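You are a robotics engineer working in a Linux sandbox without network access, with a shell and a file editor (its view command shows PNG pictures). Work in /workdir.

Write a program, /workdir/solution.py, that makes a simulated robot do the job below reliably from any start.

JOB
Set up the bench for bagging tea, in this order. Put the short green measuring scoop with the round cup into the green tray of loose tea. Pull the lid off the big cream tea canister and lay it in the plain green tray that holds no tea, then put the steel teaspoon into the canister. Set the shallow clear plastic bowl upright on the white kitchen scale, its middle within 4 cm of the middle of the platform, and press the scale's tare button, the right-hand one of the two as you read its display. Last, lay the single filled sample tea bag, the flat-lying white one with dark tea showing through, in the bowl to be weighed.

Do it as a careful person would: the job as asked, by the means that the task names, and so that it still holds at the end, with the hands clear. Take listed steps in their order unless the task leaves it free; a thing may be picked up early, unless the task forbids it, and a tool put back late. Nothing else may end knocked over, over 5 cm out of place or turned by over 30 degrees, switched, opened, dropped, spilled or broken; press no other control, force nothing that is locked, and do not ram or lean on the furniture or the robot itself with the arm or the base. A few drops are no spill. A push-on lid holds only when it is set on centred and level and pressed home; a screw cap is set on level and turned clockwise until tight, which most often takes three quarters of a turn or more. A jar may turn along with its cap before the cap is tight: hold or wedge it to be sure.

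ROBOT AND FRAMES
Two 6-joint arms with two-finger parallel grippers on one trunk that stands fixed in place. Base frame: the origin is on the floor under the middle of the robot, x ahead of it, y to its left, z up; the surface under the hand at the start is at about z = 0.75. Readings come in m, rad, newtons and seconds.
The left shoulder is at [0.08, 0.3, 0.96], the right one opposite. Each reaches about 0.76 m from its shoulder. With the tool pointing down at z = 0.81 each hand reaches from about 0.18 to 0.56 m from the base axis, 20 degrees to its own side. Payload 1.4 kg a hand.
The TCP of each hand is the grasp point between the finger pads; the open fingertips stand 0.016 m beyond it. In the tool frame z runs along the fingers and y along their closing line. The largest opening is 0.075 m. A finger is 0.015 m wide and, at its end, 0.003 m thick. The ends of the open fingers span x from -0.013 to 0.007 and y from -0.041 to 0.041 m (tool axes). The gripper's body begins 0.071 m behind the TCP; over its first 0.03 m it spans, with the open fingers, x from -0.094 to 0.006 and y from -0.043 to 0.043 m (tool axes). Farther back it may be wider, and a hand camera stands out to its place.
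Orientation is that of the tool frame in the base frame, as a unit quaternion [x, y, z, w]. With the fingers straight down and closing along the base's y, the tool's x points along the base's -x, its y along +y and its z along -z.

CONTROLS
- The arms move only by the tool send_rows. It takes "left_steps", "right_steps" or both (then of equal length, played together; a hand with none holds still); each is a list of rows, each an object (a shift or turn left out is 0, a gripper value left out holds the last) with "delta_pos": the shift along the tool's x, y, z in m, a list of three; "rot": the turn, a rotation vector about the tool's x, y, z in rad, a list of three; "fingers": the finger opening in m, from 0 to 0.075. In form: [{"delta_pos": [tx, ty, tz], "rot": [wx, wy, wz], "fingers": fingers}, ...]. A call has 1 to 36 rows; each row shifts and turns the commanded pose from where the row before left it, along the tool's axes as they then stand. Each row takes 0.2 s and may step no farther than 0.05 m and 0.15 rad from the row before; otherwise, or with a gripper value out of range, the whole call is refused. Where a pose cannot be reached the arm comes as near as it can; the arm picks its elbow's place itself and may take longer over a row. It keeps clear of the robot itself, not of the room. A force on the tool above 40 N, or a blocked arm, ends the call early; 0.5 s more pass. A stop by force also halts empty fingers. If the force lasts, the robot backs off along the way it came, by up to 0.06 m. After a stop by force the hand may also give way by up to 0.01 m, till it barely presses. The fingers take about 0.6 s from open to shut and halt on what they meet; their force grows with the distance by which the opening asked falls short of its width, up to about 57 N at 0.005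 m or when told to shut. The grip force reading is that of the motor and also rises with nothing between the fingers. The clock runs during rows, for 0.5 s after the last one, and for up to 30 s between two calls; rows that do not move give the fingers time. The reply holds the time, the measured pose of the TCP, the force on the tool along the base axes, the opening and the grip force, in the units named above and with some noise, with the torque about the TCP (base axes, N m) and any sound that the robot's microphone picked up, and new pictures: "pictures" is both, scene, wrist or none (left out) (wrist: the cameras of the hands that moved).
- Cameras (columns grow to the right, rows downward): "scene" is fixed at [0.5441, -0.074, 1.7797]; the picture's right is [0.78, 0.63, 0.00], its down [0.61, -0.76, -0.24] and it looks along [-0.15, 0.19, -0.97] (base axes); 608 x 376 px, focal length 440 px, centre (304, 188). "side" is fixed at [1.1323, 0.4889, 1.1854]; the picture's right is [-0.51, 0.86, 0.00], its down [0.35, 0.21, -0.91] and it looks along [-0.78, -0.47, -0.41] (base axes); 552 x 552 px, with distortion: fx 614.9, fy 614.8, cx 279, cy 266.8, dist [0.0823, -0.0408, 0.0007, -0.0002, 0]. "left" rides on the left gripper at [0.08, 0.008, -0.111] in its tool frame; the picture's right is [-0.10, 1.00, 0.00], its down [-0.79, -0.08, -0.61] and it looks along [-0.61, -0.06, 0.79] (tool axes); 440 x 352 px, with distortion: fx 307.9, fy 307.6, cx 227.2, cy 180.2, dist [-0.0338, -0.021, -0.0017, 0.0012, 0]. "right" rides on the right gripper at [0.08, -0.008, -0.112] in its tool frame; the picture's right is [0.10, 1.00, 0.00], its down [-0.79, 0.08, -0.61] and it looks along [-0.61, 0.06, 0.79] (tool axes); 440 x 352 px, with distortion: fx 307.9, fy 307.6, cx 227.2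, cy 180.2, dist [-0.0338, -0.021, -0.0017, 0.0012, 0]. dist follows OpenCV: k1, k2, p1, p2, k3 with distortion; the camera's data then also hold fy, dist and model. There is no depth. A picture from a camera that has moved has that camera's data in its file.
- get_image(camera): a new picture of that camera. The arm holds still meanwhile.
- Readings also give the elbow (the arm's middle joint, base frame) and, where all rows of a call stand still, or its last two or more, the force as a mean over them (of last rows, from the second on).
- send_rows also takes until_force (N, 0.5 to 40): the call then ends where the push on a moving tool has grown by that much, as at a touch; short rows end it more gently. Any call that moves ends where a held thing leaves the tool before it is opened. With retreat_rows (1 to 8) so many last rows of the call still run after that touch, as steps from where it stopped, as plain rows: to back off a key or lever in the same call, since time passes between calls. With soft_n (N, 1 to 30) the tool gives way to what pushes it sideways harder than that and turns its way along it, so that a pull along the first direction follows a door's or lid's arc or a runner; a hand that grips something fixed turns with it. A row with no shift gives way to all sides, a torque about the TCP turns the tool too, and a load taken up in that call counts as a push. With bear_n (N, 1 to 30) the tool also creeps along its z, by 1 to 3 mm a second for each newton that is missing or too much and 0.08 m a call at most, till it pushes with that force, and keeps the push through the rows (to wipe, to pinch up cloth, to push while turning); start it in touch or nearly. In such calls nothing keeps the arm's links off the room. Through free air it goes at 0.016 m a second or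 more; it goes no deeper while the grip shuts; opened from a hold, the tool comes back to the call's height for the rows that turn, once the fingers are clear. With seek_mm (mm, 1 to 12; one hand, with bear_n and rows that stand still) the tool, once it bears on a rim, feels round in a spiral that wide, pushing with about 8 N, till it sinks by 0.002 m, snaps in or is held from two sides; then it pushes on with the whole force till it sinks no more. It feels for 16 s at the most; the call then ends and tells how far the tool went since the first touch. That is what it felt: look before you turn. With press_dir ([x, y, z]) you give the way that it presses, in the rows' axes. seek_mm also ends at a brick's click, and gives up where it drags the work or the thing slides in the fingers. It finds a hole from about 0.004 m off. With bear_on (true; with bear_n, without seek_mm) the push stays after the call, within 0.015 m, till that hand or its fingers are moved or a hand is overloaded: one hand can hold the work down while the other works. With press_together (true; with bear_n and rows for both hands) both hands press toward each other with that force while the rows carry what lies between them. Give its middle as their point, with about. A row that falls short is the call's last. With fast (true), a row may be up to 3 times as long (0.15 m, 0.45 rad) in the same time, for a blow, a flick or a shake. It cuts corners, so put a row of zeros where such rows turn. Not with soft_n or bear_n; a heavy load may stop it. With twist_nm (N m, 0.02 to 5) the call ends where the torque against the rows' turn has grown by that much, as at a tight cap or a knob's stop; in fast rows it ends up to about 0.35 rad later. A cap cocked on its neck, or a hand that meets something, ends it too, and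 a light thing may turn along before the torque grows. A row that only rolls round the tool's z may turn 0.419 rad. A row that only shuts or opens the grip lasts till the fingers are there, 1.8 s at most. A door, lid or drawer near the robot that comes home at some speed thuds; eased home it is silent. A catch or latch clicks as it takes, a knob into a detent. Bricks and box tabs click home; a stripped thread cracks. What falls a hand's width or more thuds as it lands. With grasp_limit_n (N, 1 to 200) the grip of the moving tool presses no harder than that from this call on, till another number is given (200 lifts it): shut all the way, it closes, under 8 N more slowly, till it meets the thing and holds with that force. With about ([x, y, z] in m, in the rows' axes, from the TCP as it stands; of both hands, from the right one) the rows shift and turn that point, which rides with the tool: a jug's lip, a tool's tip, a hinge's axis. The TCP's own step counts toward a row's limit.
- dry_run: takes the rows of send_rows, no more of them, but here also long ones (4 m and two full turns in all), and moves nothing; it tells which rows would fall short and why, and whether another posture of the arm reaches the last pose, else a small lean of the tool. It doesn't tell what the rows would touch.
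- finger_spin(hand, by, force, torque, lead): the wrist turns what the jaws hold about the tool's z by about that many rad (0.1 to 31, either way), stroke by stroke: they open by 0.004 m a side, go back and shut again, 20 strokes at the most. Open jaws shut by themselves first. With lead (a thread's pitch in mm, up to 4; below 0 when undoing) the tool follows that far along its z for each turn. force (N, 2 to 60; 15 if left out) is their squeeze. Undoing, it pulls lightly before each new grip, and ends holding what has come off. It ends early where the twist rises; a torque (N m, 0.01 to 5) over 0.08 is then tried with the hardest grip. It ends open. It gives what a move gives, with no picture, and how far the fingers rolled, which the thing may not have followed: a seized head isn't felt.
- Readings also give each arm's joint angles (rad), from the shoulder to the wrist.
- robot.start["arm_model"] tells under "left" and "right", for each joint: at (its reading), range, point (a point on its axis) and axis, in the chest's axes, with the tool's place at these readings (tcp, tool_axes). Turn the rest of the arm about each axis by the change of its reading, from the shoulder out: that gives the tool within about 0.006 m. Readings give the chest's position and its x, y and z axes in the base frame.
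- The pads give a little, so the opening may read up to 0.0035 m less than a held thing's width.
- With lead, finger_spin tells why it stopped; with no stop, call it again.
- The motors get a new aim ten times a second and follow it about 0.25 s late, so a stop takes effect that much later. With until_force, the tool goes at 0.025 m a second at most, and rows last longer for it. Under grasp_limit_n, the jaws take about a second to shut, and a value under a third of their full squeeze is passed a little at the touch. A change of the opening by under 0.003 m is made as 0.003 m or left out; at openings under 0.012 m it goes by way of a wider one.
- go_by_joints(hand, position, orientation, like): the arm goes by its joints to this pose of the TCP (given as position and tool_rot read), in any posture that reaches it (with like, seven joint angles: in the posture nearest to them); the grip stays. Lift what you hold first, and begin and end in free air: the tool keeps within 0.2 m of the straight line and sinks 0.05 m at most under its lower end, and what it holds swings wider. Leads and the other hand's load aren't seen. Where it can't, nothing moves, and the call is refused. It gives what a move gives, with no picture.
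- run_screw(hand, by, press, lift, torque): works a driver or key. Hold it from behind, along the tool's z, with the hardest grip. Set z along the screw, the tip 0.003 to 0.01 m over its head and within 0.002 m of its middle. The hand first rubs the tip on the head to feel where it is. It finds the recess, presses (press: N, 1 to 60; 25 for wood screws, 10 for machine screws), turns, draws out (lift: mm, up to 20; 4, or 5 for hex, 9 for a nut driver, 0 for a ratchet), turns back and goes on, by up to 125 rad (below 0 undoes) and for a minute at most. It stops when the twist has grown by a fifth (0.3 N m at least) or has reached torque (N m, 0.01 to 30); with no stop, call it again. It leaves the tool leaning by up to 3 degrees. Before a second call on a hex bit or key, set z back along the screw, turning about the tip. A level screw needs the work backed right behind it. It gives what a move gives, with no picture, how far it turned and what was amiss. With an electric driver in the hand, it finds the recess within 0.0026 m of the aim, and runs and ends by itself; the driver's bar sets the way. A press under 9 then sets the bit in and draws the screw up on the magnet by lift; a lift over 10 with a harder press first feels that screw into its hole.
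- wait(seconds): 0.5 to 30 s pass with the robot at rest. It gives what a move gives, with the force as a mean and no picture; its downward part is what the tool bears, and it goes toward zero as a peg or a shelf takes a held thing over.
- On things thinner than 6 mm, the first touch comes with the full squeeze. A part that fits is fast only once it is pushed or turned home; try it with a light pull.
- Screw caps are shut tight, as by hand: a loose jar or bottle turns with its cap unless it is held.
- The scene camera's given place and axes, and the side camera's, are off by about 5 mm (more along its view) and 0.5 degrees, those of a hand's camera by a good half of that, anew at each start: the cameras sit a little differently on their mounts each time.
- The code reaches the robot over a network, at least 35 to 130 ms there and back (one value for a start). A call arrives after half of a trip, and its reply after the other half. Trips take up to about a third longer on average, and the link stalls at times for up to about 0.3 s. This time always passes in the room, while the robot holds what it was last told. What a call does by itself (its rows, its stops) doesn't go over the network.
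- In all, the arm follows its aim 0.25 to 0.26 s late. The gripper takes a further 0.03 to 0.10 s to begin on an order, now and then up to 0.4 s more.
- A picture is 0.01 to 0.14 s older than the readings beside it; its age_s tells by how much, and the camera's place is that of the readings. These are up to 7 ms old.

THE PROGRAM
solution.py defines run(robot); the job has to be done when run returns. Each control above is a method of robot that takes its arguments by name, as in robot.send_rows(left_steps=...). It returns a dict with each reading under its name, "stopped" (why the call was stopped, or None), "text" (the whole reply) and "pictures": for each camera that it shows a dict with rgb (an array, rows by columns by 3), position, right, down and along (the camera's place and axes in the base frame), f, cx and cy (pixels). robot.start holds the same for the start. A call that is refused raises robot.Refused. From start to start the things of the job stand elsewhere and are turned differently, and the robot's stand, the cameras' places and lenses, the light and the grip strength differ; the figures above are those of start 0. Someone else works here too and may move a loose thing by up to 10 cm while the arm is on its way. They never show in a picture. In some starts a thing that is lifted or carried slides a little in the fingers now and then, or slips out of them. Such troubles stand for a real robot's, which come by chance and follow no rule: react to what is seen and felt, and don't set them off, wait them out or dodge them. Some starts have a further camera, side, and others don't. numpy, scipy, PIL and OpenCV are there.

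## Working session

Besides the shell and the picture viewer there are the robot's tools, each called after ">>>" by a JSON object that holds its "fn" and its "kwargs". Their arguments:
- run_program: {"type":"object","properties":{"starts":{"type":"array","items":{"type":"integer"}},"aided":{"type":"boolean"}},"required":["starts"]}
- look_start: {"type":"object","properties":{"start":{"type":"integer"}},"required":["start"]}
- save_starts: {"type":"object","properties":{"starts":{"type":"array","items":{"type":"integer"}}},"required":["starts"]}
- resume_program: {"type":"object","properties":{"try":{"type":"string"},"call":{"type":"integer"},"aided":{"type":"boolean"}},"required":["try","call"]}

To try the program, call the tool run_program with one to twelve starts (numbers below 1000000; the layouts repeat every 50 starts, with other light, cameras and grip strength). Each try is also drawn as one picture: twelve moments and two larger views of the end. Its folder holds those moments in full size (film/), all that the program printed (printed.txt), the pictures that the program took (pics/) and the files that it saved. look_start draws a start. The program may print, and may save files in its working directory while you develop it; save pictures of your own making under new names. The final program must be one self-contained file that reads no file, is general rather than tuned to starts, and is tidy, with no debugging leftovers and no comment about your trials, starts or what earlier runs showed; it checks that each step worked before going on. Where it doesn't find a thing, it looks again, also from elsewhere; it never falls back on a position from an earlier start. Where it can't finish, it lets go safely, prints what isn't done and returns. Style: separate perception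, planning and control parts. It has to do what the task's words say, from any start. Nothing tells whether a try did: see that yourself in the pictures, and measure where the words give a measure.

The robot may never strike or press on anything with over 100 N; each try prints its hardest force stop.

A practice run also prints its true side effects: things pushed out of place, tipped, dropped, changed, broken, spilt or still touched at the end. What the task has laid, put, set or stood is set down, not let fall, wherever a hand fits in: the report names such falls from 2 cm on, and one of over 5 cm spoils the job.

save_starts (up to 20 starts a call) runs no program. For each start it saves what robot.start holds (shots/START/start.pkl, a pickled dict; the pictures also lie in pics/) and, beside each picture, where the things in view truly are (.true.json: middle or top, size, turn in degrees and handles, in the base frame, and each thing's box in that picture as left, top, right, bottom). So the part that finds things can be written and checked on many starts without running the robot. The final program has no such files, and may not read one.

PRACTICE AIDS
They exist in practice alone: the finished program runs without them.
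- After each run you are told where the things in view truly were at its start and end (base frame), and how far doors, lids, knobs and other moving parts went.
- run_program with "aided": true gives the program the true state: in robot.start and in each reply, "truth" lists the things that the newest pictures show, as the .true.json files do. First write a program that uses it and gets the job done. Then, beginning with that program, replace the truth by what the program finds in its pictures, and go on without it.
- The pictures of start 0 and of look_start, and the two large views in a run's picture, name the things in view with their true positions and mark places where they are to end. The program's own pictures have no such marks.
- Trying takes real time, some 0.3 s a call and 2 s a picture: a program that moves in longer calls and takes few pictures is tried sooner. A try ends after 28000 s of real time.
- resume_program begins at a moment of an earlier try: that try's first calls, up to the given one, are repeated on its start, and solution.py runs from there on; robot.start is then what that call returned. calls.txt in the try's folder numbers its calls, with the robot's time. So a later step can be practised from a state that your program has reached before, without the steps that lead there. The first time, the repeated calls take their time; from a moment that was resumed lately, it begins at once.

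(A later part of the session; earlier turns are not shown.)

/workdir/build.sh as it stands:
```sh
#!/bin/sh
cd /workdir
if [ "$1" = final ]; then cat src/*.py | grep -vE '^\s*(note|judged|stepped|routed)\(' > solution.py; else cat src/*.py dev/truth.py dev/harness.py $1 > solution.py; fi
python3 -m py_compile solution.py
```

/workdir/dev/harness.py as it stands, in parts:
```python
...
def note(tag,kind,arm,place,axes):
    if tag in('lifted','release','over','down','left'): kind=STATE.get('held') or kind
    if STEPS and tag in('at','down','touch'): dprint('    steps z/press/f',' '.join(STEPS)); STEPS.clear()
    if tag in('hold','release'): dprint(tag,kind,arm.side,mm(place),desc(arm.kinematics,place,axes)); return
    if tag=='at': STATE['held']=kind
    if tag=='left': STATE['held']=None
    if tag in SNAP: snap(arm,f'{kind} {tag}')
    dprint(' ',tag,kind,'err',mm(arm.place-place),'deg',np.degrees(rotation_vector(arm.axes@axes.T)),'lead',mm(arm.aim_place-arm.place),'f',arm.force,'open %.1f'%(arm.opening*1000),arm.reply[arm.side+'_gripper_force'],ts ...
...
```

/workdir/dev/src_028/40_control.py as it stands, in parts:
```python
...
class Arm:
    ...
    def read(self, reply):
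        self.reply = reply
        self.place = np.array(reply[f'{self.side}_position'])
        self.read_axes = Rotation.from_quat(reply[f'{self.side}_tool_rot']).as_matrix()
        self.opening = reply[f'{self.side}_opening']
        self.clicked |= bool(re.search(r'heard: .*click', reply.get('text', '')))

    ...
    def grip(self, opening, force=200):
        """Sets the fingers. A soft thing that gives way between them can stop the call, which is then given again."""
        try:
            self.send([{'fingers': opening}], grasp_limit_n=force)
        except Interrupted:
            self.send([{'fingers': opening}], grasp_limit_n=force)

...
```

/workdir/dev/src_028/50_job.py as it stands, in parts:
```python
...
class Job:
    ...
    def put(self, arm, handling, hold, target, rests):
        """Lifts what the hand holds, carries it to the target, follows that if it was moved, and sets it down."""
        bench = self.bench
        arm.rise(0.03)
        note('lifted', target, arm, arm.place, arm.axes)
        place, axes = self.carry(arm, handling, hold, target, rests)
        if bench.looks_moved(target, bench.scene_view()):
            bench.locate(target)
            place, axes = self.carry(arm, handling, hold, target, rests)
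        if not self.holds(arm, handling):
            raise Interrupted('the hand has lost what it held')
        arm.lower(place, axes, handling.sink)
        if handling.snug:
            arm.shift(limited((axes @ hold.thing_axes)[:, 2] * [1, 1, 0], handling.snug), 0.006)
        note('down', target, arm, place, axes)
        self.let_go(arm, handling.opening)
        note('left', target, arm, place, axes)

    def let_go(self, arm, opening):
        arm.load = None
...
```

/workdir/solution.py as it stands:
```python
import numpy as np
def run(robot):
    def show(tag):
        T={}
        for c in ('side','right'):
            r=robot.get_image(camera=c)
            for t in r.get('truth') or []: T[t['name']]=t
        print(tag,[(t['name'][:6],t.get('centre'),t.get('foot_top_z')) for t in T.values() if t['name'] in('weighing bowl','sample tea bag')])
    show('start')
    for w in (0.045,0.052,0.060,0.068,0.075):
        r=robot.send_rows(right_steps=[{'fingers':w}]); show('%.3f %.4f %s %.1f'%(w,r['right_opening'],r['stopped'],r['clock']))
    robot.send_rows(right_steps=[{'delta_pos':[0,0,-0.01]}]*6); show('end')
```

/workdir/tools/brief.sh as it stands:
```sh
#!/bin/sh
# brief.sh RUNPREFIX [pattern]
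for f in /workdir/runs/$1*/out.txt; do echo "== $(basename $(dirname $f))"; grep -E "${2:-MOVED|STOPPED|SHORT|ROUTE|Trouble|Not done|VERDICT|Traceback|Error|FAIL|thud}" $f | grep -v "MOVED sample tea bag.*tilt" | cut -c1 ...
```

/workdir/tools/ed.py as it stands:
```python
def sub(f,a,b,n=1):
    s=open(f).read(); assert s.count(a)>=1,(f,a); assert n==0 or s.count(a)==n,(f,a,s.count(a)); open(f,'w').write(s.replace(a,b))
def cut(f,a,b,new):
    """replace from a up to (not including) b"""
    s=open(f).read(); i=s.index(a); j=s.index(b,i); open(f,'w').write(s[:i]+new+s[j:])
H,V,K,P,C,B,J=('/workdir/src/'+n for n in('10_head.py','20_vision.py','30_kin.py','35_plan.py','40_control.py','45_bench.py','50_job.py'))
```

```bash
cd /workdir && python3 - <<'E'
exec(open('/workdir/tools/ed.py').read())
sub(J,"""        note('down', target, arm, place, axes)
""","""        note('down', target, arm, place, axes)
        if handling.shut:     # a thing that is arched between the fingers sinks flat as they open by degrees
            for width in np.linspace(handling.shut, handling.opening, 6)[1:-1]:
                arm.grip(width)
""")
E
./build.sh && echo ok; grep -n "" solution.py | awk 'length>125' | head -3; ls runs | tail -5
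```

```text
ok
1809:    if "foot_top_z" in T.get("sample tea bag",{}): out['bag']=Thing('bag',foot('sample tea bag',0.75),Y('sample tea bag',90))
1821:WATCH=('measuring scoop','tea tray','stock canister','spare tray','teaspoon','weighing bowl','scale platform','sample tea bag','lid','pink basket'); LASTPOS={}
1829:                    dprint('MOVED',n,mm(LASTPOS[n]),'->',mm(c),'tilt',t.get('tilt'),'hands',*(mm(rep[k+'_position']) for k in('left','right') if k+'_position' in rep)); LASTPOS[n]=c
031_start130
032_start130
033_start130
034_start130
035_start130
```

>>> {"fn": "run_program", "kwargs": {"starts": [103,180,122,153,172,130], "aided": true}}

```text
start 103: the program ran to its end; ended at 285 s after 252 calls; force stops 0; side effects: none; picture: runs/036_start103/film.png
truly, at the start (base frame, m): measuring scoop middle [0.585, 0.228, 0.767], turned -123.0 degrees; tea tray middle [0.602, 0.07, 0.78], turned -88.0 degrees; stock canister middle [0.345, 0.241, 0.8], turned 88.0 degrees; spare tray top [0.591, 0.236, 0.754], turned -87.0 degrees; teaspoon middle [0.35, -0.1, 0.757], turned 0.0 degrees; weighing bowl middle [0.37, 0.05, 0.769], turned -90.0 degrees; scale platform top [0.529, -0.114, 0.782], turned -90.0 degrees; tare button middle [0.439, -0.101, 0.772], slid to -0.0 (shut 0.0, open 0.002); sample tea bag middle [0.34, -0.25, 0.757], turned -90.0 degrees; lid middle [0.345, 0.241, 0.858], turned 88.0 degrees; empty tea bag middle [0.467, -0.258, 0.754]; filled tea bag middle [0.503, 0.373, 0.825], turned -89.0 degrees; empty tea bag middle [0.477, -0.256, 0.758]; empty tea bag middle [0.476, -0.252, 0.756]; empty tea bag middle [0.487, -0.266, 0.757]; empty tea bag middle [0.484, -0.262, 0.756]
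truly, at the end (base frame, m): measuring scoop middle [0.536, 0.068, 0.779], turned -155.0 degrees; tea tray middle [0.602, 0.07, 0.78], turned -89.0 degrees; stock canister middle [0.345, 0.24, 0.8], turned 88.0 degrees; spare tray top [0.591, 0.236, 0.754], turned -87.0 degrees; teaspoon middle [0.346, 0.224, 0.817], turned 79.0 degrees; weighing bowl middle [0.538, -0.103, 0.801], turned -171.0 degrees; scale platform top [0.529, -0.114, 0.782], turned -90.0 degrees; tare button middle [0.439, -0.101, 0.772], slid to -0.0 (shut 0.0, open 0.002); sample tea bag middle [0.542, -0.104, 0.794]; empty tea bag middle [0.467, -0.258, 0.754]; empty tea bag middle [0.477, -0.256, 0.758]; empty tea bag middle [0.476, -0.252, 0.756]; filled tea bag middle [0.51, 0.45, 0.825], turned -89.0 degrees; empty tea bag middle [0.484, -0.262, 0.756]; empty tea bag middle [0.487, -0.266, 0.757]; filled tea bag middle [0.517, 0.524, 0.826], turned -89.0 degrees
truly, parts that move: tare button slides from 0 (shut) to 2 (open) mm: -0 at the start, -0 to 1.5 on the way, -0 at the end; power button slides from 0 (shut) to 2 (open) mm: -0 at the start, -0 to -0 on the way, -0 at the end
The bench is set up.

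start 180: the program ran to its end; ended at 311 s after 261 calls; force stops 0; side effects: none; picture: runs/036_start180/film.png
truly, at the start (base frame, m): measuring scoop middle [0.585, 0.278, 0.767], turned -123.0 degrees; tea tray middle [0.602, 0.12, 0.78], turned -88.0 degrees; stock canister middle [0.355, 0.259, 0.8], turned 3.0 degrees; spare tray top [0.591, 0.286, 0.754], turned -87.0 degrees; teaspoon middle [0.35, -0.05, 0.757], turned 0.0 degrees; weighing bowl middle [0.37, 0.1, 0.769], turned -90.0 degrees; scale platform top [0.529, -0.064, 0.782], turned -90.0 degrees; tare button middle [0.439, -0.051, 0.772], slid to -0.0 (shut 0.0, open 0.002); sample tea bag middle [0.34, -0.2, 0.757], turned -90.0 degrees; lid middle [0.355, 0.259, 0.858], turned 3.0 degrees; empty tea bag middle [0.467, -0.208, 0.754]; empty tea bag middle [0.477, -0.206, 0.758]; empty tea bag middle [0.487, -0.216, 0.757]; empty tea bag middle [0.484, -0.212, 0.756]; empty tea bag middle [0.476, -0.202, 0.756]; filled tea bag middle [0.503, 0.423, 0.825], turned -89.0 degrees
truly, at the end (base frame, m): measuring scoop middle [0.538, 0.115, 0.78], turned -140.0 degrees; tea tray middle [0.601, 0.12, 0.78], turned -88.0 degrees; stock canister middle [0.354, 0.259, 0.8], turned 3.0 degrees; spare tray top [0.591, 0.286, 0.754], turned -87.0 degrees; teaspoon middle [0.358, 0.241, 0.814], turned 96.0 degrees; weighing bowl middle [0.539, -0.052, 0.801], turned -171.0 degrees; scale platform top [0.529, -0.064, 0.782], turned -90.0 degrees; tare button middle [0.439, -0.051, 0.772], slid to -0.0 (shut 0.0, open 0.002); sample tea bag middle [0.545, -0.054, 0.794]; filled tea bag middle [0.503, 0.423, 0.825], turned -89.0 degrees; filled tea bag middle [0.51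, 0.5, 0.825], turned -89.0 degrees; empty tea bag middle [0.477, -0.206, 0.758]; empty tea bag middle [0.476, -0.202, 0.756]; empty tea bag middle [0.487, -0.216, 0.757]; filled tea bag middle [0.523, 0.424, 0.825], turned -90.0 degrees; filled tea bag middle [0.527, 0.499, 0.826], turned -91.0 degrees
truly, parts that move: tare button slides from 0 (shut) to 2 (open) mm: -0 at the start, -0 to 1.5 on the way, -0 at the end; power button slides from 0 (shut) to 2 (open) mm: -0 at the start, -0 to -0 on the way, -0 at the end
The bench is set up.

start 122: the program ran to its end; ended at 297 s after 249 calls; force stops 0; side effects: none; picture: runs/036_start122/film.png
truly, at the start (base frame, m): measuring scoop middle [0.585, 0.178, 0.767], turned -123.0 degrees; tea tray middle [0.602, 0.02, 0.78], turned -88.0 degrees; stock canister middle [0.358, 0.18, 0.8], turned -168.0 degrees; spare tray top [0.591, 0.186, 0.754], turned -87.0 degrees; teaspoon middle [0.35, -0.15, 0.757], turned 0.0 degrees; weighing bowl middle [0.37, 0.0, 0.769], turned -90.0 degrees; scale platform top [0.529, -0.164, 0.782], turned -90.0 degrees; tare button middle [0.439, -0.151, 0.772], slid to -0.0 (shut 0.0, open 0.002); sample tea bag middle [0.34, -0.3, 0.757], turned -90.0 degrees; lid middle [0.358, 0.18, 0.858], turned -168.0 degrees; filled tea bag middle [0.503, 0.323, 0.825], turned -89.0 degrees; empty tea bag middle [0.477, -0.306, 0.758]; empty tea bag middle [0.476, -0.302, 0.756]; filled tea bag middle [0.523, 0.324, 0.825], turned -90.0 degrees; empty tea bag middle [0.484, -0.312, 0.756]; empty tea bag middle [0.487, -0.316, 0.757]
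truly, at the end (base frame, m): measuring scoop middle [0.535, 0.019, 0.781], turned -163.0 degrees; tea tray middle [0.602, 0.02, 0.78], turned -89.0 degrees; stock canister middle [0.358, 0.18, 0.8], turned -168.0 degrees; spare tray top [0.591, 0.187, 0.754], turned -87.0 degrees; teaspoon middle [0.372, 0.181, 0.809], turned -180.0 degrees; weighing bowl middle [0.546, -0.154, 0.801], turned -158.0 degrees; scale platform top [0.529, -0.164, 0.782], turned -90.0 degrees; tare button middle [0.439, -0.151, 0.772], slid to -0.0 (shut 0.0, open 0.002); sample tea bag middle [0.551, -0.154, 0.794]; empty tea bag middle [0.467, -0.308, 0.754]; empty tea bag middle [0.477, -0.306, 0.758]; empty tea bag middle [0.476, -0.302, 0.756]; empty tea bag middle [0.487, -0.316, 0.757]; filled tea bag middle [0.517, 0.474, 0.826], turned -89.0 degrees; power button middle [0.445, -0.131, 0.772], slid to -0.0 (shut 0.0, open 0.002); filled tea bag middle [0.51, 0.4, 0.825], turned -89.0 degrees
truly, parts that move: tare button slides from 0 (shut) to 2 (open) mm: -0 at the start, -0 to 1.5 on the way, -0 at the end; power button slides from 0 (shut) to 2 (open) mm: -0 at the start, -0 to -0 on the way, -0 at the end
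The bench is set up.

start 153: the program ran to its end; ended at 295 s after 257 calls; force stops 0; side effects: none; picture: runs/036_start153/film.png
truly, at the start (base frame, m): measuring scoop middle [0.585, 0.228, 0.767], turned -123.0 degrees; tea tray middle [0.602, 0.07, 0.78], turned -88.0 degrees; stock canister middle [0.345, 0.241, 0.8], turned 88.0 degrees; spare tray top [0.591, 0.236, 0.754], turned -87.0 degrees; teaspoon middle [0.35, -0.1, 0.757], turned 0.0 degrees; weighing bowl middle [0.37, 0.05, 0.769], turned -90.0 degrees; scale platform top [0.529, -0.114, 0.782], turned -90.0 degrees; tare button middle [0.439, -0.101, 0.772], slid to -0.0 (shut 0.0, open 0.002); sample tea bag middle [0.34, -0.25, 0.757], turned -90.0 degrees; lid middle [0.345, 0.241, 0.858], turned 88.0 degrees; filled tea bag middle [0.503, 0.373, 0.825], turned -89.0 degrees; empty tea bag middle [0.467, -0.258, 0.754]; empty tea bag middle [0.477, -0.256, 0.758]; empty tea bag middle [0.476, -0.252, 0.756]; empty tea bag middle [0.487, -0.266, 0.757]; empty tea bag middle [0.484, -0.262, 0.756]
truly, at the end (base frame, m): measuring scoop middle [0.549, 0.067, 0.779], turned -155.0 degrees; tea tray middle [0.602, 0.07, 0.78], turned -89.0 degrees; stock canister middle [0.345, 0.241, 0.8], turned 88.0 degrees; spare tray top [0.591, 0.236, 0.754], turned -87.0 degrees; teaspoon middle [0.348, 0.229, 0.813], turned 80.0 degrees; weighing bowl middle [0.546, -0.108, 0.801], turned -175.0 degrees; scale platform top [0.529, -0.114, 0.782], turned -90.0 degrees; tare button middle [0.439, -0.101, 0.772], slid to -0.0 (shut 0.0, open 0.002); sample tea bag middle [0.551, -0.109, 0.794]; empty tea bag middle [0.467, -0.258, 0.754]; empty tea bag middle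 [0.477, -0.256, 0.758]; filled tea bag middle [0.51, 0.45, 0.825], turned -89.0 degrees; empty tea bag middle [0.476, -0.252, 0.756]; empty tea bag middle [0.487, -0.266, 0.757]; filled tea bag middle [0.517, 0.524, 0.826], turned -89.0 degrees; filled tea bag middle [0.503, 0.373, 0.825], turned -89.0 degrees
truly, parts that move: tare button slides from 0 (shut) to 2 (open) mm: -0 at the start, -0 to 1.5 on the way, -0 at the end; power button slides from 0 (shut) to 2 (open) mm: -0 at the start, -0 to -0 on the way, -0 at the end
The bench is set up.

start 172: the program ran to its end; ended at 306 s after 256 calls; force stops 0; side effects: none; picture: runs/036_start172/film.png
truly, at the start (base frame, m): measuring scoop middle [0.585, 0.178, 0.767], turned -123.0 degrees; tea tray middle [0.602, 0.02, 0.78], turned -88.0 degrees; stock canister middle [0.358, 0.18, 0.8], turned -168.0 degrees; spare tray top [0.591, 0.186, 0.754], turned -87.0 degrees; teaspoon middle [0.35, -0.15, 0.757], turned 0.0 degrees; weighing bowl middle [0.37, 0.0, 0.769], turned -90.0 degrees; scale platform top [0.529, -0.164, 0.782], turned -90.0 degrees; tare button middle [0.439, -0.151, 0.772], slid to -0.0 (shut 0.0, open 0.002); sample tea bag middle [0.34, -0.3, 0.757], turned -90.0 degrees; lid middle [0.358, 0.18, 0.858], turned -168.0 degrees; filled tea bag middle [0.503, 0.323, 0.825], turned -89.0 degrees; empty tea bag middle [0.467, -0.308, 0.754]; empty tea bag middle [0.477, -0.306, 0.758]; empty tea bag middle [0.476, -0.302, 0.756]; filled tea bag middle [0.523, 0.324, 0.825], turned -90.0 degrees; empty tea bag middle [0.484, -0.312, 0.756]
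truly, at the end (base frame, m): measuring scoop middle [0.545, 0.015, 0.779], turned -141.0 degrees; tea tray middle [0.602, 0.02, 0.78], turned -89.0 degrees; stock canister middle [0.358, 0.18, 0.8], turned -168.0 degrees; spare tray top [0.591, 0.186, 0.754], turned -87.0 degrees; teaspoon middle [0.369, 0.181, 0.808], turned 178.0 degrees; weighing bowl middle [0.549, -0.153, 0.801], turned -170.0 degrees; scale platform top [0.529, -0.164, 0.782], turned -90.0 degrees; tare button middle [0.439, -0.151, 0.772], slid to -0.0 (shut 0.0, open 0.002); sample tea bag middle [0.553, -0.154, 0.794]; empty tea bag middle [0.467, -0.308, 0.754]; empty tea bag middle [0.477, -0.306, 0.758]; empty tea bag middle [0.476, -0.302, 0.756]; empty tea bag middle [0.487, -0.316, 0.757]; filled tea bag middle [0.517, 0.474, 0.826], turned -89.0 degrees; power button middle [0.445, -0.131, 0.772], slid to -0.0 (shut 0.0, open 0.002); filled tea bag middle [0.51, 0.4, 0.825], turned -89.0 degrees
truly, parts that move: tare button slides from 0 (shut) to 2 (open) mm: -0 at the start, -0 to 1.5 on the way, -0 at the end; power button slides from 0 (shut) to 2 (open) mm: -0 at the start, -0 to -0 on the way, -0 at the end
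The bench is set up.

start 130: the program ran to its end; ended at 308 s after 255 calls; force stops 0; side effects: none; picture: runs/036_start130/film.png
truly, at the start (base frame, m): measuring scoop middle [0.585, 0.278, 0.767], turned -123.0 degrees; tea tray middle [0.602, 0.12, 0.78], turned -88.0 degrees; stock canister middle [0.355, 0.259, 0.8], turned 3.0 degrees; spare tray top [0.591, 0.286, 0.754], turned -87.0 degrees; teaspoon middle [0.35, -0.05, 0.757], turned 0.0 degrees; weighing bowl middle [0.37, 0.1, 0.769], turned -90.0 degrees; scale platform top [0.529, -0.064, 0.782], turned -90.0 degrees; tare button middle [0.439, -0.051, 0.772], slid to -0.0 (shut 0.0, open 0.002); sample tea bag middle [0.34, -0.2, 0.757], turned -90.0 degrees; lid middle [0.355, 0.259, 0.858], turned 3.0 degrees; empty tea bag middle [0.467, -0.208, 0.754]; empty tea bag middle [0.477, -0.206, 0.758]; empty tea bag middle [0.487, -0.216, 0.757]; empty tea bag middle [0.484, -0.212, 0.756]; empty tea bag middle [0.476, -0.202, 0.756]; filled tea bag middle [0.503, 0.423, 0.825], turned -89.0 degrees
truly, at the end (base frame, m): measuring scoop middle [0.557, 0.123, 0.778], turned -147.0 degrees; tea tray middle [0.602, 0.121, 0.78], turned -89.0 degrees; stock canister middle [0.354, 0.258, 0.8], turned 3.0 degrees; spare tray top [0.591, 0.287, 0.754], turned -87.0 degrees; teaspoon middle [0.359, 0.245, 0.812], turned 99.0 degrees; weighing bowl middle [0.538, -0.056, 0.801], turned -178.0 degrees; scale platform top [0.529, -0.064, 0.782], turned -90.0 degrees; tare button middle [0.439, -0.051, 0.772], slid to -0.0 (shut 0.0, open 0.002); sample tea bag middle [0.543, -0.057, 0.794]; filled tea bag middle [0.503, 0.423, 0.825], turned -89.0 degrees;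 filled tea bag middle [0.51, 0.5, 0.825], turned -89.0 degrees; empty tea bag middle [0.467, -0.208, 0.754]; empty tea bag middle [0.477, -0.206, 0.758]; empty tea bag middle [0.476, -0.202, 0.756]; empty tea bag middle [0.487, -0.216, 0.757]; filled tea bag middle [0.523, 0.424, 0.825], turned -90.0 degrees
truly, parts that move: tare button slides from 0 (shut) to 2 (open) mm: -0 at the start, -0 to 1.5 on the way, -0 at the end; power button slides from 0 (shut) to 2 (open) mm: -0 at the start, -0 to -0 on the way, -0 at the end
The bench is set up.
```

```bash
cd /workdir && tools/brief.sh 036; cp -r src dev/src_036
```

```text
== 036_start103
[160|187s] MOVED teaspoon [345 219 821] -> [346 224 817] tilt 49 hands [222 499 998] [470 -61 810]
[221|252s] STOPPED stopped in row 3 (right hand): the held thing left the tool; the commanded pose is now the measured one
[252|285s] VERDICT ok bowl 14 scoop tilt 11 bag 4 shifts {}
== 036_start122
[249|296s] VERDICT ok bowl 20 scoop tilt 7 bag 5 shifts {}
== 036_start130
[11|20s] MOVED measuring scoop [585 278 767] -> [649 296 767] tilt 0 hands [567 291 837] [ 259 -339 1000]
[13|24s]    conf#4 l scoop q0.23 FAIL [605 299 757] yaw-122 err [-51  -7   3] -3 tw [-0.   0.1 -0.1]
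[158|197s] MOVED teaspoon [359 232 825] -> [360 237 821] tilt 52 hands [ 220  499 1001] [463 -11 877]
[174|212s] MOVED teaspoon [360 237 821] -> [360 241 816] tilt 51 hands [ 221  499 1001] [467 -12 872]
[255|308s] VERDICT ok bowl 12 scoop tilt 5 bag 5 shifts {}
== 036_start153
[165|194s] MOVED teaspoon [346 225 817] -> [348 229 813] tilt 49 hands [225 500 997] [478 -64 812]
[225|260s] STOPPED stopped in row 3 (right hand): the held thing left the tool; the commanded pose is now the measured one
[257|295s] VERDICT ok bowl 18 scoop tilt 7 bag 5 shifts {}
== 036_start172
[222|269s] STOPPED stopped in row 4 (right hand): the held thing left the tool; the commanded pose is now the measured one
[256|306s] VERDICT ok bowl 23 scoop tilt 5 bag 4 shifts {}
== 036_start180
[150|192s] MOVED teaspoon [356 232 824] -> [357 236 819] tilt 53 hands [ 218  499 1001] [464 -12 861]
[174|215s] MOVED teaspoon [357 236 819] -> [358 241 815] tilt 53 hands [ 218  499 1001] [ 410 -109  947]
[261|311s] VERDICT ok bowl 16 scoop tilt 2 bag 6 shifts {}
```

>>> {"fn": "run_program", "kwargs": {"starts": [104,106,107,108,109,110,114,115]}}

```text
start 104: the program ran to its end; ended at 314 s after 272 calls; force stops 0; side effects: none; picture: runs/037_start104/film.png
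truly, at the start (base frame, m): measuring scoop middle [0.635, 0.178, 0.767], turned -123.0 degrees; tea tray middle [0.652, 0.02, 0.78], turned -88.0 degrees; stock canister middle [0.398, 0.175, 0.8], turned 24.0 degrees; spare tray top [0.641, 0.186, 0.754], turned -87.0 degrees; teaspoon middle [0.4, -0.15, 0.757], turned 0.0 degrees; weighing bowl middle [0.42, 0.0, 0.769], turned -90.0 degrees; scale platform top [0.579, -0.164, 0.782], turned -90.0 degrees; tare button middle [0.489, -0.151, 0.772], slid to -0.0 (shut 0.0, open 0.002); sample tea bag middle [0.39, -0.3, 0.757], turned -90.0 degrees; lid middle [0.398, 0.175, 0.858], turned 24.0 degrees; filled tea bag middle [0.553, 0.323, 0.825], turned -89.0 degrees; empty tea bag middle [0.517, -0.308, 0.754]; empty tea bag middle [0.527, -0.306, 0.758]; empty tea bag middle [0.526, -0.302, 0.756]; empty tea bag middle [0.534, -0.312, 0.756]; empty tea bag middle [0.537, -0.316, 0.757]
truly, at the end (base frame, m): measuring scoop middle [0.577, 0.019, 0.774], turned -156.0 degrees; tea tray middle [0.644, 0.023, 0.78], turned -89.0 degrees; stock canister middle [0.389, 0.179, 0.8], turned 24.0 degrees; spare tray top [0.641, 0.187, 0.754], turned -87.0 degrees; teaspoon middle [0.376, 0.154, 0.818], turned 54.0 degrees; weighing bowl middle [0.594, -0.146, 0.801], turned -154.0 degrees; scale platform top [0.579, -0.164, 0.782], turned -90.0 degrees; tare button middle [0.489, -0.151, 0.772], slid to -0.0 (shut 0.0, open 0.002); sample tea bag middle [0.598, -0.147, 0.794]; empty tea bag middle [0.517, -0.308, 0.754]; empty tea bag middle [0.527, -0.306, 0.758]; empty tea bag middle [0.526, -0.302, 0.756]; empty tea bag middle [0.534, -0.312, 0.756]; empty tea bag middle [0.537, -0.316, 0.757]; power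 button middle [0.495, -0.131, 0.772], slid to -0.0 (shut 0.0, open 0.002); pink basket middle [0.597, -0.312, 0.786], turned -91.0 degrees
truly, parts that move: tare button slides from 0 (shut) to 2 (open) mm: -0 at the start, -0 to 1.5 on the way, -0 at the end; power button slides from 0 (shut) to 2 (open) mm: -0 at the start, -0 to -0 on the way, -0 at the end
The bench is set up.

start 106: the program ran to its end; ended at 312 s after 265 calls; force stops 0; side effects: none; picture: runs/037_start106/film.png
truly, at the start (base frame, m): measuring scoop middle [0.635, 0.228, 0.767], turned -123.0 degrees; tea tray middle [0.652, 0.07, 0.78], turned -88.0 degrees; stock canister middle [0.4, 0.211, 0.8], turned 99.0 degrees; spare tray top [0.641, 0.236, 0.754], turned -87.0 degrees; teaspoon middle [0.367, -0.116, 0.757], turned 83.0 degrees; weighing bowl middle [0.42, 0.05, 0.769], turned -90.0 degrees; scale platform top [0.579, -0.114, 0.782], turned -90.0 degrees; tare button middle [0.489, -0.101, 0.772], slid to -0.0 (shut 0.0, open 0.002); sample tea bag middle [0.39, -0.25, 0.757], turned -90.0 degrees; lid middle [0.4, 0.211, 0.858], turned 99.0 degrees; empty tea bag middle [0.517, -0.258, 0.754]; empty tea bag middle [0.526, -0.263, 0.755]; empty tea bag middle [0.527, -0.256, 0.758]; empty tea bag middle [0.526, -0.252, 0.756]; filled tea bag middle [0.553, 0.373, 0.825], turned -89.0 degrees; empty tea bag middle [0.534, -0.262, 0.756]
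truly, at the end (base frame, m): measuring scoop middle [0.582, 0.065, 0.782], turned -165.0 degrees; tea tray middle [0.652, 0.07, 0.78], turned -89.0 degrees; stock canister middle [0.4, 0.211, 0.8], turned 99.0 degrees; spare tray top [0.641, 0.236, 0.754], turned -87.0 degrees; teaspoon middle [0.42, 0.233, 0.815], turned -133.0 degrees; weighing bowl middle [0.589, -0.102, 0.801], turned -106.0 degrees; scale platform top [0.579, -0.114, 0.782], turned -90.0 degrees; tare button middle [0.489, -0.101, 0.772], slid to -0.0 (shut 0.0, open 0.002); sample tea bag middle [0.594, -0.1, 0.794]; empty tea bag middle [0.517, -0.258, 0.754]; empty tea bag middle [0.526, -0.263, 0.755]; empty tea bag middle [0.527, -0.256, 0.758]; empty tea bag middle [0.526, -0.252, 0.756]; empty tea bag middle [0.534, -0.262, 0.756]; empty tea bag middle [0.537, -0.266, 0.757]; filled tea bag middle [0.56, 0.45, 0.825], turned -89.0 degrees
truly, parts that move: tare button slides from 0 (shut) to 2 (open) mm: -0 at the start, -0 to 1.5 on the way, -0 at the end; power button slides from 0 (shut) to 2 (open) mm: -0 at the start, -0 to -0 on the way, -0 at the end
The bench is set up.

start 107: the program ran to its end; ended at 300 s after 260 calls; force stops 0; side effects: none; picture: runs/037_start107/film.png
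truly, at the start (base frame, m): measuring scoop middle [0.635, 0.228, 0.767], turned -123.0 degrees; tea tray middle [0.652, 0.07, 0.78], turned -88.0 degrees; stock canister middle [0.402, 0.222, 0.8], turned -104.0 degrees; spare tray top [0.641, 0.236, 0.754], turned -87.0 degrees; teaspoon middle [0.4, -0.1, 0.757], turned 0.0 degrees; weighing bowl middle [0.42, 0.05, 0.769], turned -90.0 degrees; scale platform top [0.579, -0.114, 0.782], turned -90.0 degrees; tare button middle [0.489, -0.101, 0.772], slid to -0.0 (shut 0.0, open 0.002); sample tea bag middle [0.39, -0.25, 0.757], turned -90.0 degrees; lid middle [0.402, 0.222, 0.858], turned -104.0 degrees; empty tea bag middle [0.517, -0.258, 0.754]; filled tea bag middle [0.553, 0.373, 0.825], turned -89.0 degrees; empty tea bag middle [0.527, -0.256, 0.758]; empty tea bag middle [0.526, -0.252, 0.756]; empty tea bag middle [0.537, -0.266, 0.757]; filled tea bag middle [0.573, 0.374, 0.825], turned -90.0 degrees
truly, at the end (base frame, m): measuring scoop middle [0.583, 0.067, 0.78], turned -148.0 degrees; tea tray middle [0.652, 0.07, 0.78], turned -89.0 degrees; stock canister middle [0.401, 0.222, 0.8], turned -104.0 degrees; spare tray top [0.641, 0.237, 0.754], turned -87.0 degrees; teaspoon middle [0.396, 0.195, 0.814], turned 75.0 degrees; weighing bowl middle [0.586, -0.102, 0.801], turned -103.0 degrees; scale platform top [0.579, -0.114, 0.782], turned -90.0 degrees; tare button middle [0.489, -0.101, 0.772], slid to -0.0 (shut 0.0, open 0.002); sample tea bag middle [0.593, -0.097, 0.795]; empty tea bag middle [0.527, -0.256, 0.758]; empty tea bag middle [0.526, -0.252, 0.756]; empty tea bag middle [0.537, -0.266, 0.757]; filled tea bag middle [0.56, 0.45, 0.825], turned -89.0 degrees; filled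 tea bag middle [0.567, 0.524, 0.826], turned -89.0 degrees; filled tea bag middle [0.553, 0.373, 0.825], turned -89.0 degrees; filled tea bag middle [0.577, 0.449, 0.826], turned -91.0 degrees
truly, parts that move: tare button slides from 0 (shut) to 2 (open) mm: -0 at the start, -0 to 1.5 on the way, -0 at the end; power button slides from 0 (shut) to 2 (open) mm: -0 at the start, -0 to -0 on the way, -0 at the end
The bench is set up.

start 108: the program ran to its end; ended at 324 s after 278 calls; force stops 0; side effects: none; picture: runs/037_start108/film.png
truly, at the start (base frame, m): measuring scoop middle [0.635, 0.228, 0.767], turned -123.0 degrees; tea tray middle [0.652, 0.07, 0.78], turned -88.0 degrees; stock canister middle [0.42, 0.22, 0.8], turned -90.0 degrees; spare tray top [0.641, 0.236, 0.754], turned -87.0 degrees; teaspoon middle [0.39, -0.121, 0.757], turned -94.0 degrees; weighing bowl middle [0.42, 0.05, 0.769], turned -90.0 degrees; scale platform top [0.579, -0.114, 0.782], turned -90.0 degrees; tare button middle [0.489, -0.101, 0.772], slid to -0.0 (shut 0.0, open 0.002); sample tea bag middle [0.39, -0.25, 0.757], turned -90.0 degrees; lid middle [0.42, 0.22, 0.858], turned -90.0 degrees; empty tea bag middle [0.517, -0.258, 0.754]; empty tea bag middle [0.527, -0.256, 0.758]; empty tea bag middle [0.526, -0.252, 0.756]; empty tea bag middle [0.537, -0.266, 0.757]; filled tea bag middle [0.553, 0.373, 0.825], turned -89.0 degrees; filled tea bag middle [0.573, 0.374, 0.825], turned -90.0 degrees
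truly, at the end (base frame, m): measuring scoop middle [0.588, 0.066, 0.782], turned -143.0 degrees; tea tray middle [0.652, 0.07, 0.78], turned -89.0 degrees; stock canister middle [0.419, 0.22, 0.8], turned -90.0 degrees; spare tray top [0.641, 0.238, 0.754], turned -87.0 degrees; teaspoon middle [0.446, 0.224, 0.814], turned -161.0 degrees; weighing bowl middle [0.584, -0.094, 0.801], turned -109.0 degrees; scale platform top [0.579, -0.114, 0.782], turned -90.0 degrees; tare button middle [0.489, -0.101, 0.772], slid to -0.0 (shut 0.0, open 0.002); sample tea bag middle [0.589, -0.098, 0.794]; empty tea bag middle [0.517, -0.259, 0.75]; empty tea bag middle [0.527, -0.256, 0.758]; empty tea bag middle [0.526, -0.252, 0.756]; empty tea bag middle [0.537, -0.266, 0.757]; filled tea bag middle [0.56, 0.45, 0.825], turned -89.0 degrees; filled tea bag middle [0.567, 0.524, 0.826], turned -89.0 degrees; pink basket middle [0.597, -0.262, 0.786], turned -91.0 degrees
truly, parts that move: tare button slides from 0 (shut) to 2 (open) mm: -0 at the start, -0 to 1.5 on the way, -0 at the end; power button slides from 0 (shut) to 2 (open) mm: -0 at the start, -0 to -0 on the way, -0 at the end
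The bench is set up.

start 109: the program ran to its end; ended at 307 s after 267 calls; force stops 0; side effects: none; picture: runs/037_start109/film.png
truly, at the start (base frame, m): measuring scoop middle [0.635, 0.228, 0.767], turned -123.0 degrees; tea tray middle [0.652, 0.07, 0.78], turned -88.0 degrees; stock canister middle [0.42, 0.22, 0.8], turned -90.0 degrees; spare tray top [0.641, 0.236, 0.754], turned -87.0 degrees; teaspoon middle [0.391, -0.127, 0.757], turned -104.0 degrees; weighing bowl middle [0.42, 0.05, 0.769], turned -90.0 degrees; scale platform top [0.579, -0.114, 0.782], turned -90.0 degrees; tare button middle [0.489, -0.101, 0.772], slid to -0.0 (shut 0.0, open 0.002); sample tea bag middle [0.39, -0.25, 0.757], turned -90.0 degrees; lid middle [0.42, 0.22, 0.858], turned -90.0 degrees; empty tea bag middle [0.517, -0.258, 0.754]; empty tea bag middle [0.526, -0.263, 0.755]; empty tea bag middle [0.527, -0.256, 0.758]; empty tea bag middle [0.526, -0.252, 0.756]; filled tea bag middle [0.553, 0.373, 0.825], turned -89.0 degrees; empty tea bag middle [0.534, -0.262, 0.756]
truly, at the end (base frame, m): measuring scoop middle [0.587, 0.067, 0.783], turned -140.0 degrees; tea tray middle [0.652, 0.07, 0.78], turned -89.0 degrees; stock canister middle [0.419, 0.22, 0.8], turned -90.0 degrees; spare tray top [0.641, 0.236, 0.754], turned -87.0 degrees; teaspoon middle [0.432, 0.232, 0.81], turned -154.0 degrees; weighing bowl middle [0.586, -0.105, 0.801], turned -156.0 degrees; scale platform top [0.579, -0.114, 0.782], turned -90.0 degrees; tare button middle [0.489, -0.101, 0.772], slid to -0.0 (shut 0.0, open 0.002); sample tea bag middle [0.588, -0.098, 0.794]; empty tea bag middle [0.517, -0.258, 0.752]; empty tea bag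 middle [0.526, -0.263, 0.755]; empty tea bag middle [0.527, -0.256, 0.758]; empty tea bag middle [0.526, -0.252, 0.756]; empty tea bag middle [0.534, -0.262, 0.756]; empty tea bag middle [0.537, -0.266, 0.757]; filled tea bag middle [0.56, 0.45, 0.825], turned -89.0 degrees
truly, parts that move: tare button slides from 0 (shut) to 2 (open) mm: -0 at the start, -0 to 1.5 on the way, -0 at the end; power button slides from 0 (shut) to 2 (open) mm: -0 at the start, -0 to -0 on the way, -0 at the end
The bench is set up.

start 110: the program ran to its end; ended at 322 s after 273 calls; force stops 0; side effects: none; picture: runs/037_start110/film.png
truly, at the start (base frame, m): measuring scoop middle [0.635, 0.228, 0.767], turned -123.0 degrees; tea tray middle [0.652, 0.07, 0.78], turned -88.0 degrees; stock canister middle [0.413, 0.224, 0.8], turned 95.0 degrees; spare tray top [0.641, 0.236, 0.754], turned -87.0 degrees; teaspoon middle [0.4, -0.1, 0.757], turned 0.0 degrees; weighing bowl middle [0.42, 0.05, 0.769], turned -90.0 degrees; scale platform top [0.579, -0.114, 0.782], turned -90.0 degrees; tare button middle [0.489, -0.101, 0.772], slid to -0.0 (shut 0.0, open 0.002); sample tea bag middle [0.39, -0.25, 0.757], turned -90.0 degrees; lid middle [0.413, 0.224, 0.858], turned 95.0 degrees; empty tea bag middle [0.517, -0.258, 0.754]; empty tea bag middle [0.526, -0.263, 0.755]; empty tea bag middle [0.527, -0.256, 0.758]; empty tea bag middle [0.526, -0.252, 0.756]; filled tea bag middle [0.553, 0.373, 0.825], turned -89.0 degrees; empty tea bag middle [0.534, -0.262, 0.756]
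truly, at the end (base frame, m): measuring scoop middle [0.608, 0.066, 0.778], turned -149.0 degrees; tea tray middle [0.652, 0.07, 0.78], turned -89.0 degrees; stock canister middle [0.412, 0.224, 0.8], turned 95.0 degrees; spare tray top [0.641, 0.236, 0.754], turned -87.0 degrees; teaspoon middle [0.404, 0.196, 0.815], turned 68.0 degrees; weighing bowl middle [0.591, -0.09, 0.801], turned -171.0 degrees; scale platform top [0.579, -0.114, 0.782], turned -90.0 degrees; tare button middle [0.489, -0.101, 0.772], slid to -0.0 (shut 0.0, open 0.002); sample tea bag middle [0.597, -0.095, 0.794]; empty tea bag middle [0.517, -0.258, 0.754]; empty tea bag middle [0.526, -0.263, 0.755]; empty tea bag middle [0.527, -0.256, 0.758]; empty tea bag middle [0.526, -0.252, 0.756]; empty tea bag middle [0.534, -0.262, 0.756]; empty tea bag middle [0.537, -0.266, 0.757]; filled tea bag middle [0.56, 0.45, 0.825], turned -89.0 degrees
truly, parts that move: tare button slides from 0 (shut) to 2 (open) mm: -0 at the start, -0 to 1.5 on the way, -0 at the end; power button slides from 0 (shut) to 2 (open) mm: -0 at the start, -0 to -0 on the way, -0 at the end
The bench is set up.

start 114: the program ran to its end; ended at 317 s after 265 calls; force stops 0; side effects: none; picture: runs/037_start114/film.png
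truly, at the start (base frame, m): measuring scoop middle [0.635, 0.228, 0.767], turned -123.0 degrees; tea tray middle [0.652, 0.07, 0.78], turned -88.0 degrees; stock canister middle [0.414, 0.207, 0.8], turned 96.0 degrees; spare tray top [0.641, 0.236, 0.754], turned -87.0 degrees; teaspoon middle [0.372, -0.124, 0.757], turned 81.0 degrees; weighing bowl middle [0.42, 0.05, 0.769], turned -90.0 degrees; scale platform top [0.579, -0.114, 0.782], turned -90.0 degrees; tare button middle [0.489, -0.101, 0.772], slid to -0.0 (shut 0.0, open 0.002); sample tea bag middle [0.39, -0.25, 0.757], turned -90.0 degrees; lid middle [0.414, 0.207, 0.858], turned 96.0 degrees; empty tea bag middle [0.517, -0.258, 0.754]; empty tea bag middle [0.527, -0.256, 0.758]; empty tea bag middle [0.526, -0.252, 0.756]; filled tea bag middle [0.553, 0.373, 0.825], turned -89.0 degrees; empty tea bag middle [0.537, -0.266, 0.757]; filled tea bag middle [0.573, 0.374, 0.825], turned -90.0 degrees
truly, at the end (base frame, m): measuring scoop middle [0.586, 0.066, 0.781], turned -148.0 degrees; tea tray middle [0.652, 0.07, 0.78], turned -88.0 degrees; stock canister middle [0.414, 0.207, 0.8], turned 96.0 degrees; spare tray top [0.642, 0.237, 0.754], turned -87.0 degrees; teaspoon middle [0.429, 0.178, 0.819], turned 89.0 degrees; weighing bowl middle [0.589, -0.095, 0.801], turned -110.0 degrees; scale platform top [0.579, -0.114, 0.782], turned -90.0 degrees; tare button middle [0.489, -0.101, 0.772], slid to -0.0 (shut 0.0, open 0.002); sample tea bag middle [0.594, -0.097, 0.794]; empty tea bag middle [0.517, -0.258, 0.754]; empty tea bag middle [0.527, -0.256, 0.758]; empty tea bag middle [0.526, -0.252, 0.756]; empty tea bag middle [0.537, -0.266, 0.757]; filled tea bag middle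 [0.56, 0.45, 0.825], turned -89.0 degrees; filled tea bag middle [0.567, 0.524, 0.826], turned -89.0 degrees; filled tea bag middle [0.553, 0.373, 0.825], turned -89.0 degrees
truly, parts that move: tare button slides from 0 (shut) to 2 (open) mm: -0 at the start, -0 to 1.5 on the way, -0 at the end; power button slides from 0 (shut) to 2 (open) mm: -0 at the start, -0 to -0 on the way, -0 at the end
The bench is set up.

start 115: the program ran to its end; ended at 304 s after 269 calls; force stops 0; side effects: none; picture: runs/037_start115/film.png
truly, at the start (base frame, m): measuring scoop middle [0.635, 0.178, 0.767], turned -123.0 degrees; tea tray middle [0.652, 0.02, 0.78], turned -88.0 degrees; stock canister middle [0.398, 0.175, 0.8], turned 97.0 degrees; spare tray top [0.641, 0.186, 0.754], turned -87.0 degrees; teaspoon middle [0.374, -0.162, 0.757], turned -113.0 degrees; weighing bowl middle [0.42, 0.0, 0.769], turned -90.0 degrees; scale platform top [0.579, -0.164, 0.782], turned -90.0 degrees; tare button middle [0.489, -0.151, 0.772], slid to -0.0 (shut 0.0, open 0.002); sample tea bag middle [0.39, -0.3, 0.757], turned -90.0 degrees; lid middle [0.398, 0.175, 0.858], turned 97.0 degrees; empty tea bag middle [0.517, -0.308, 0.754]; filled tea bag middle [0.553, 0.323, 0.825], turned -89.0 degrees; empty tea bag middle [0.527, -0.306, 0.758]; empty tea bag middle [0.526, -0.302, 0.756]; empty tea bag middle [0.537, -0.316, 0.757]; filled tea bag middle [0.573, 0.324, 0.825], turned -90.0 degrees
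truly, at the end (base frame, m): measuring scoop middle [0.584, 0.016, 0.776], turned -160.0 degrees; tea tray middle [0.651, 0.02, 0.78], turned -88.0 degrees; stock canister middle [0.398, 0.175, 0.8], turned 97.0 degrees; spare tray top [0.641, 0.186, 0.754], turned -87.0 degrees; teaspoon middle [0.421, 0.179, 0.813], turned 175.0 degrees; weighing bowl middle [0.592, -0.153, 0.801], turned -157.0 degrees; scale platform top [0.579, -0.164, 0.782], turned -90.0 degrees; tare button middle [0.489, -0.151, 0.772], slid to -0.0 (shut 0.0, open 0.002); sample tea bag middle [0.597, -0.146, 0.794]; empty tea bag middle [0.517, -0.308, 0.754]; empty tea bag middle [0.527, -0.306, 0.758]; empty tea bag middle [0.526, -0.302, 0.756]; empty tea bag middle [0.537, -0.316, 0.757]; power button middle [0.495, -0.131, 0.772], slid to -0.0 (shut 0.0, open 0.002); filled tea bag middle [0.567, 0.474, 0.826], turned -89.0 degrees; pink basket middle [0.597, -0.312, 0.786], turned -91.0 degrees
truly, parts that move: tare button slides from 0 (shut) to 2 (open) mm: -0 at the start, -0 to 1.5 on the way, -0 at the end; power button slides from 0 (shut) to 2 (open) mm: -0 at the start, -0 to -0 on the way, -0 at the end
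The bench is set up.
```

```bash
cd /workdir && tools/brief.sh 037
```

```text
== 037_start104
[47|54s] SHORT left hand out of reach, approached as far as the arm can: row 1 (row 1: the arm can't take that pose from this posture; short by 0.0 m and 0.07 rad)
[241|274s] STOPPED stopped in row 3 (right hand): the held thing left the tool; the commanded pose is now the measured one
== 037_start106
[182|220s]    see#29 S scale front q0.45 FAIL [ 579 -101  750] yaw12
[233|276s] STOPPED stopped in row 3 (right hand): the held thing left the tool; the commanded pose is now the measured one
== 037_start107
== 037_start108
== 037_start109
== 037_start110
[13|23s]    conf#4 l scoop q0.36 FAIL [655 241 756] yaw-123 tw [ 0.   0.1 -0.1]
[242|288s] STOPPED stopped in row 4 (right hand): the held thing left the tool; the commanded pose is now the measured one
== 037_start114
[233|280s] STOPPED stopped in row 4 (right hand): the held thing left the tool; the commanded pose is now the measured one
== 037_start115
[14|24s]    conf#4 l scoop q0.33 FAIL [638 197 754] yaw-122 tw [-0. -0.  0.]
[238|271s] STOPPED stopped in row 3 (right hand): the held thing left the tool; the commanded pose is now the measured one
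```

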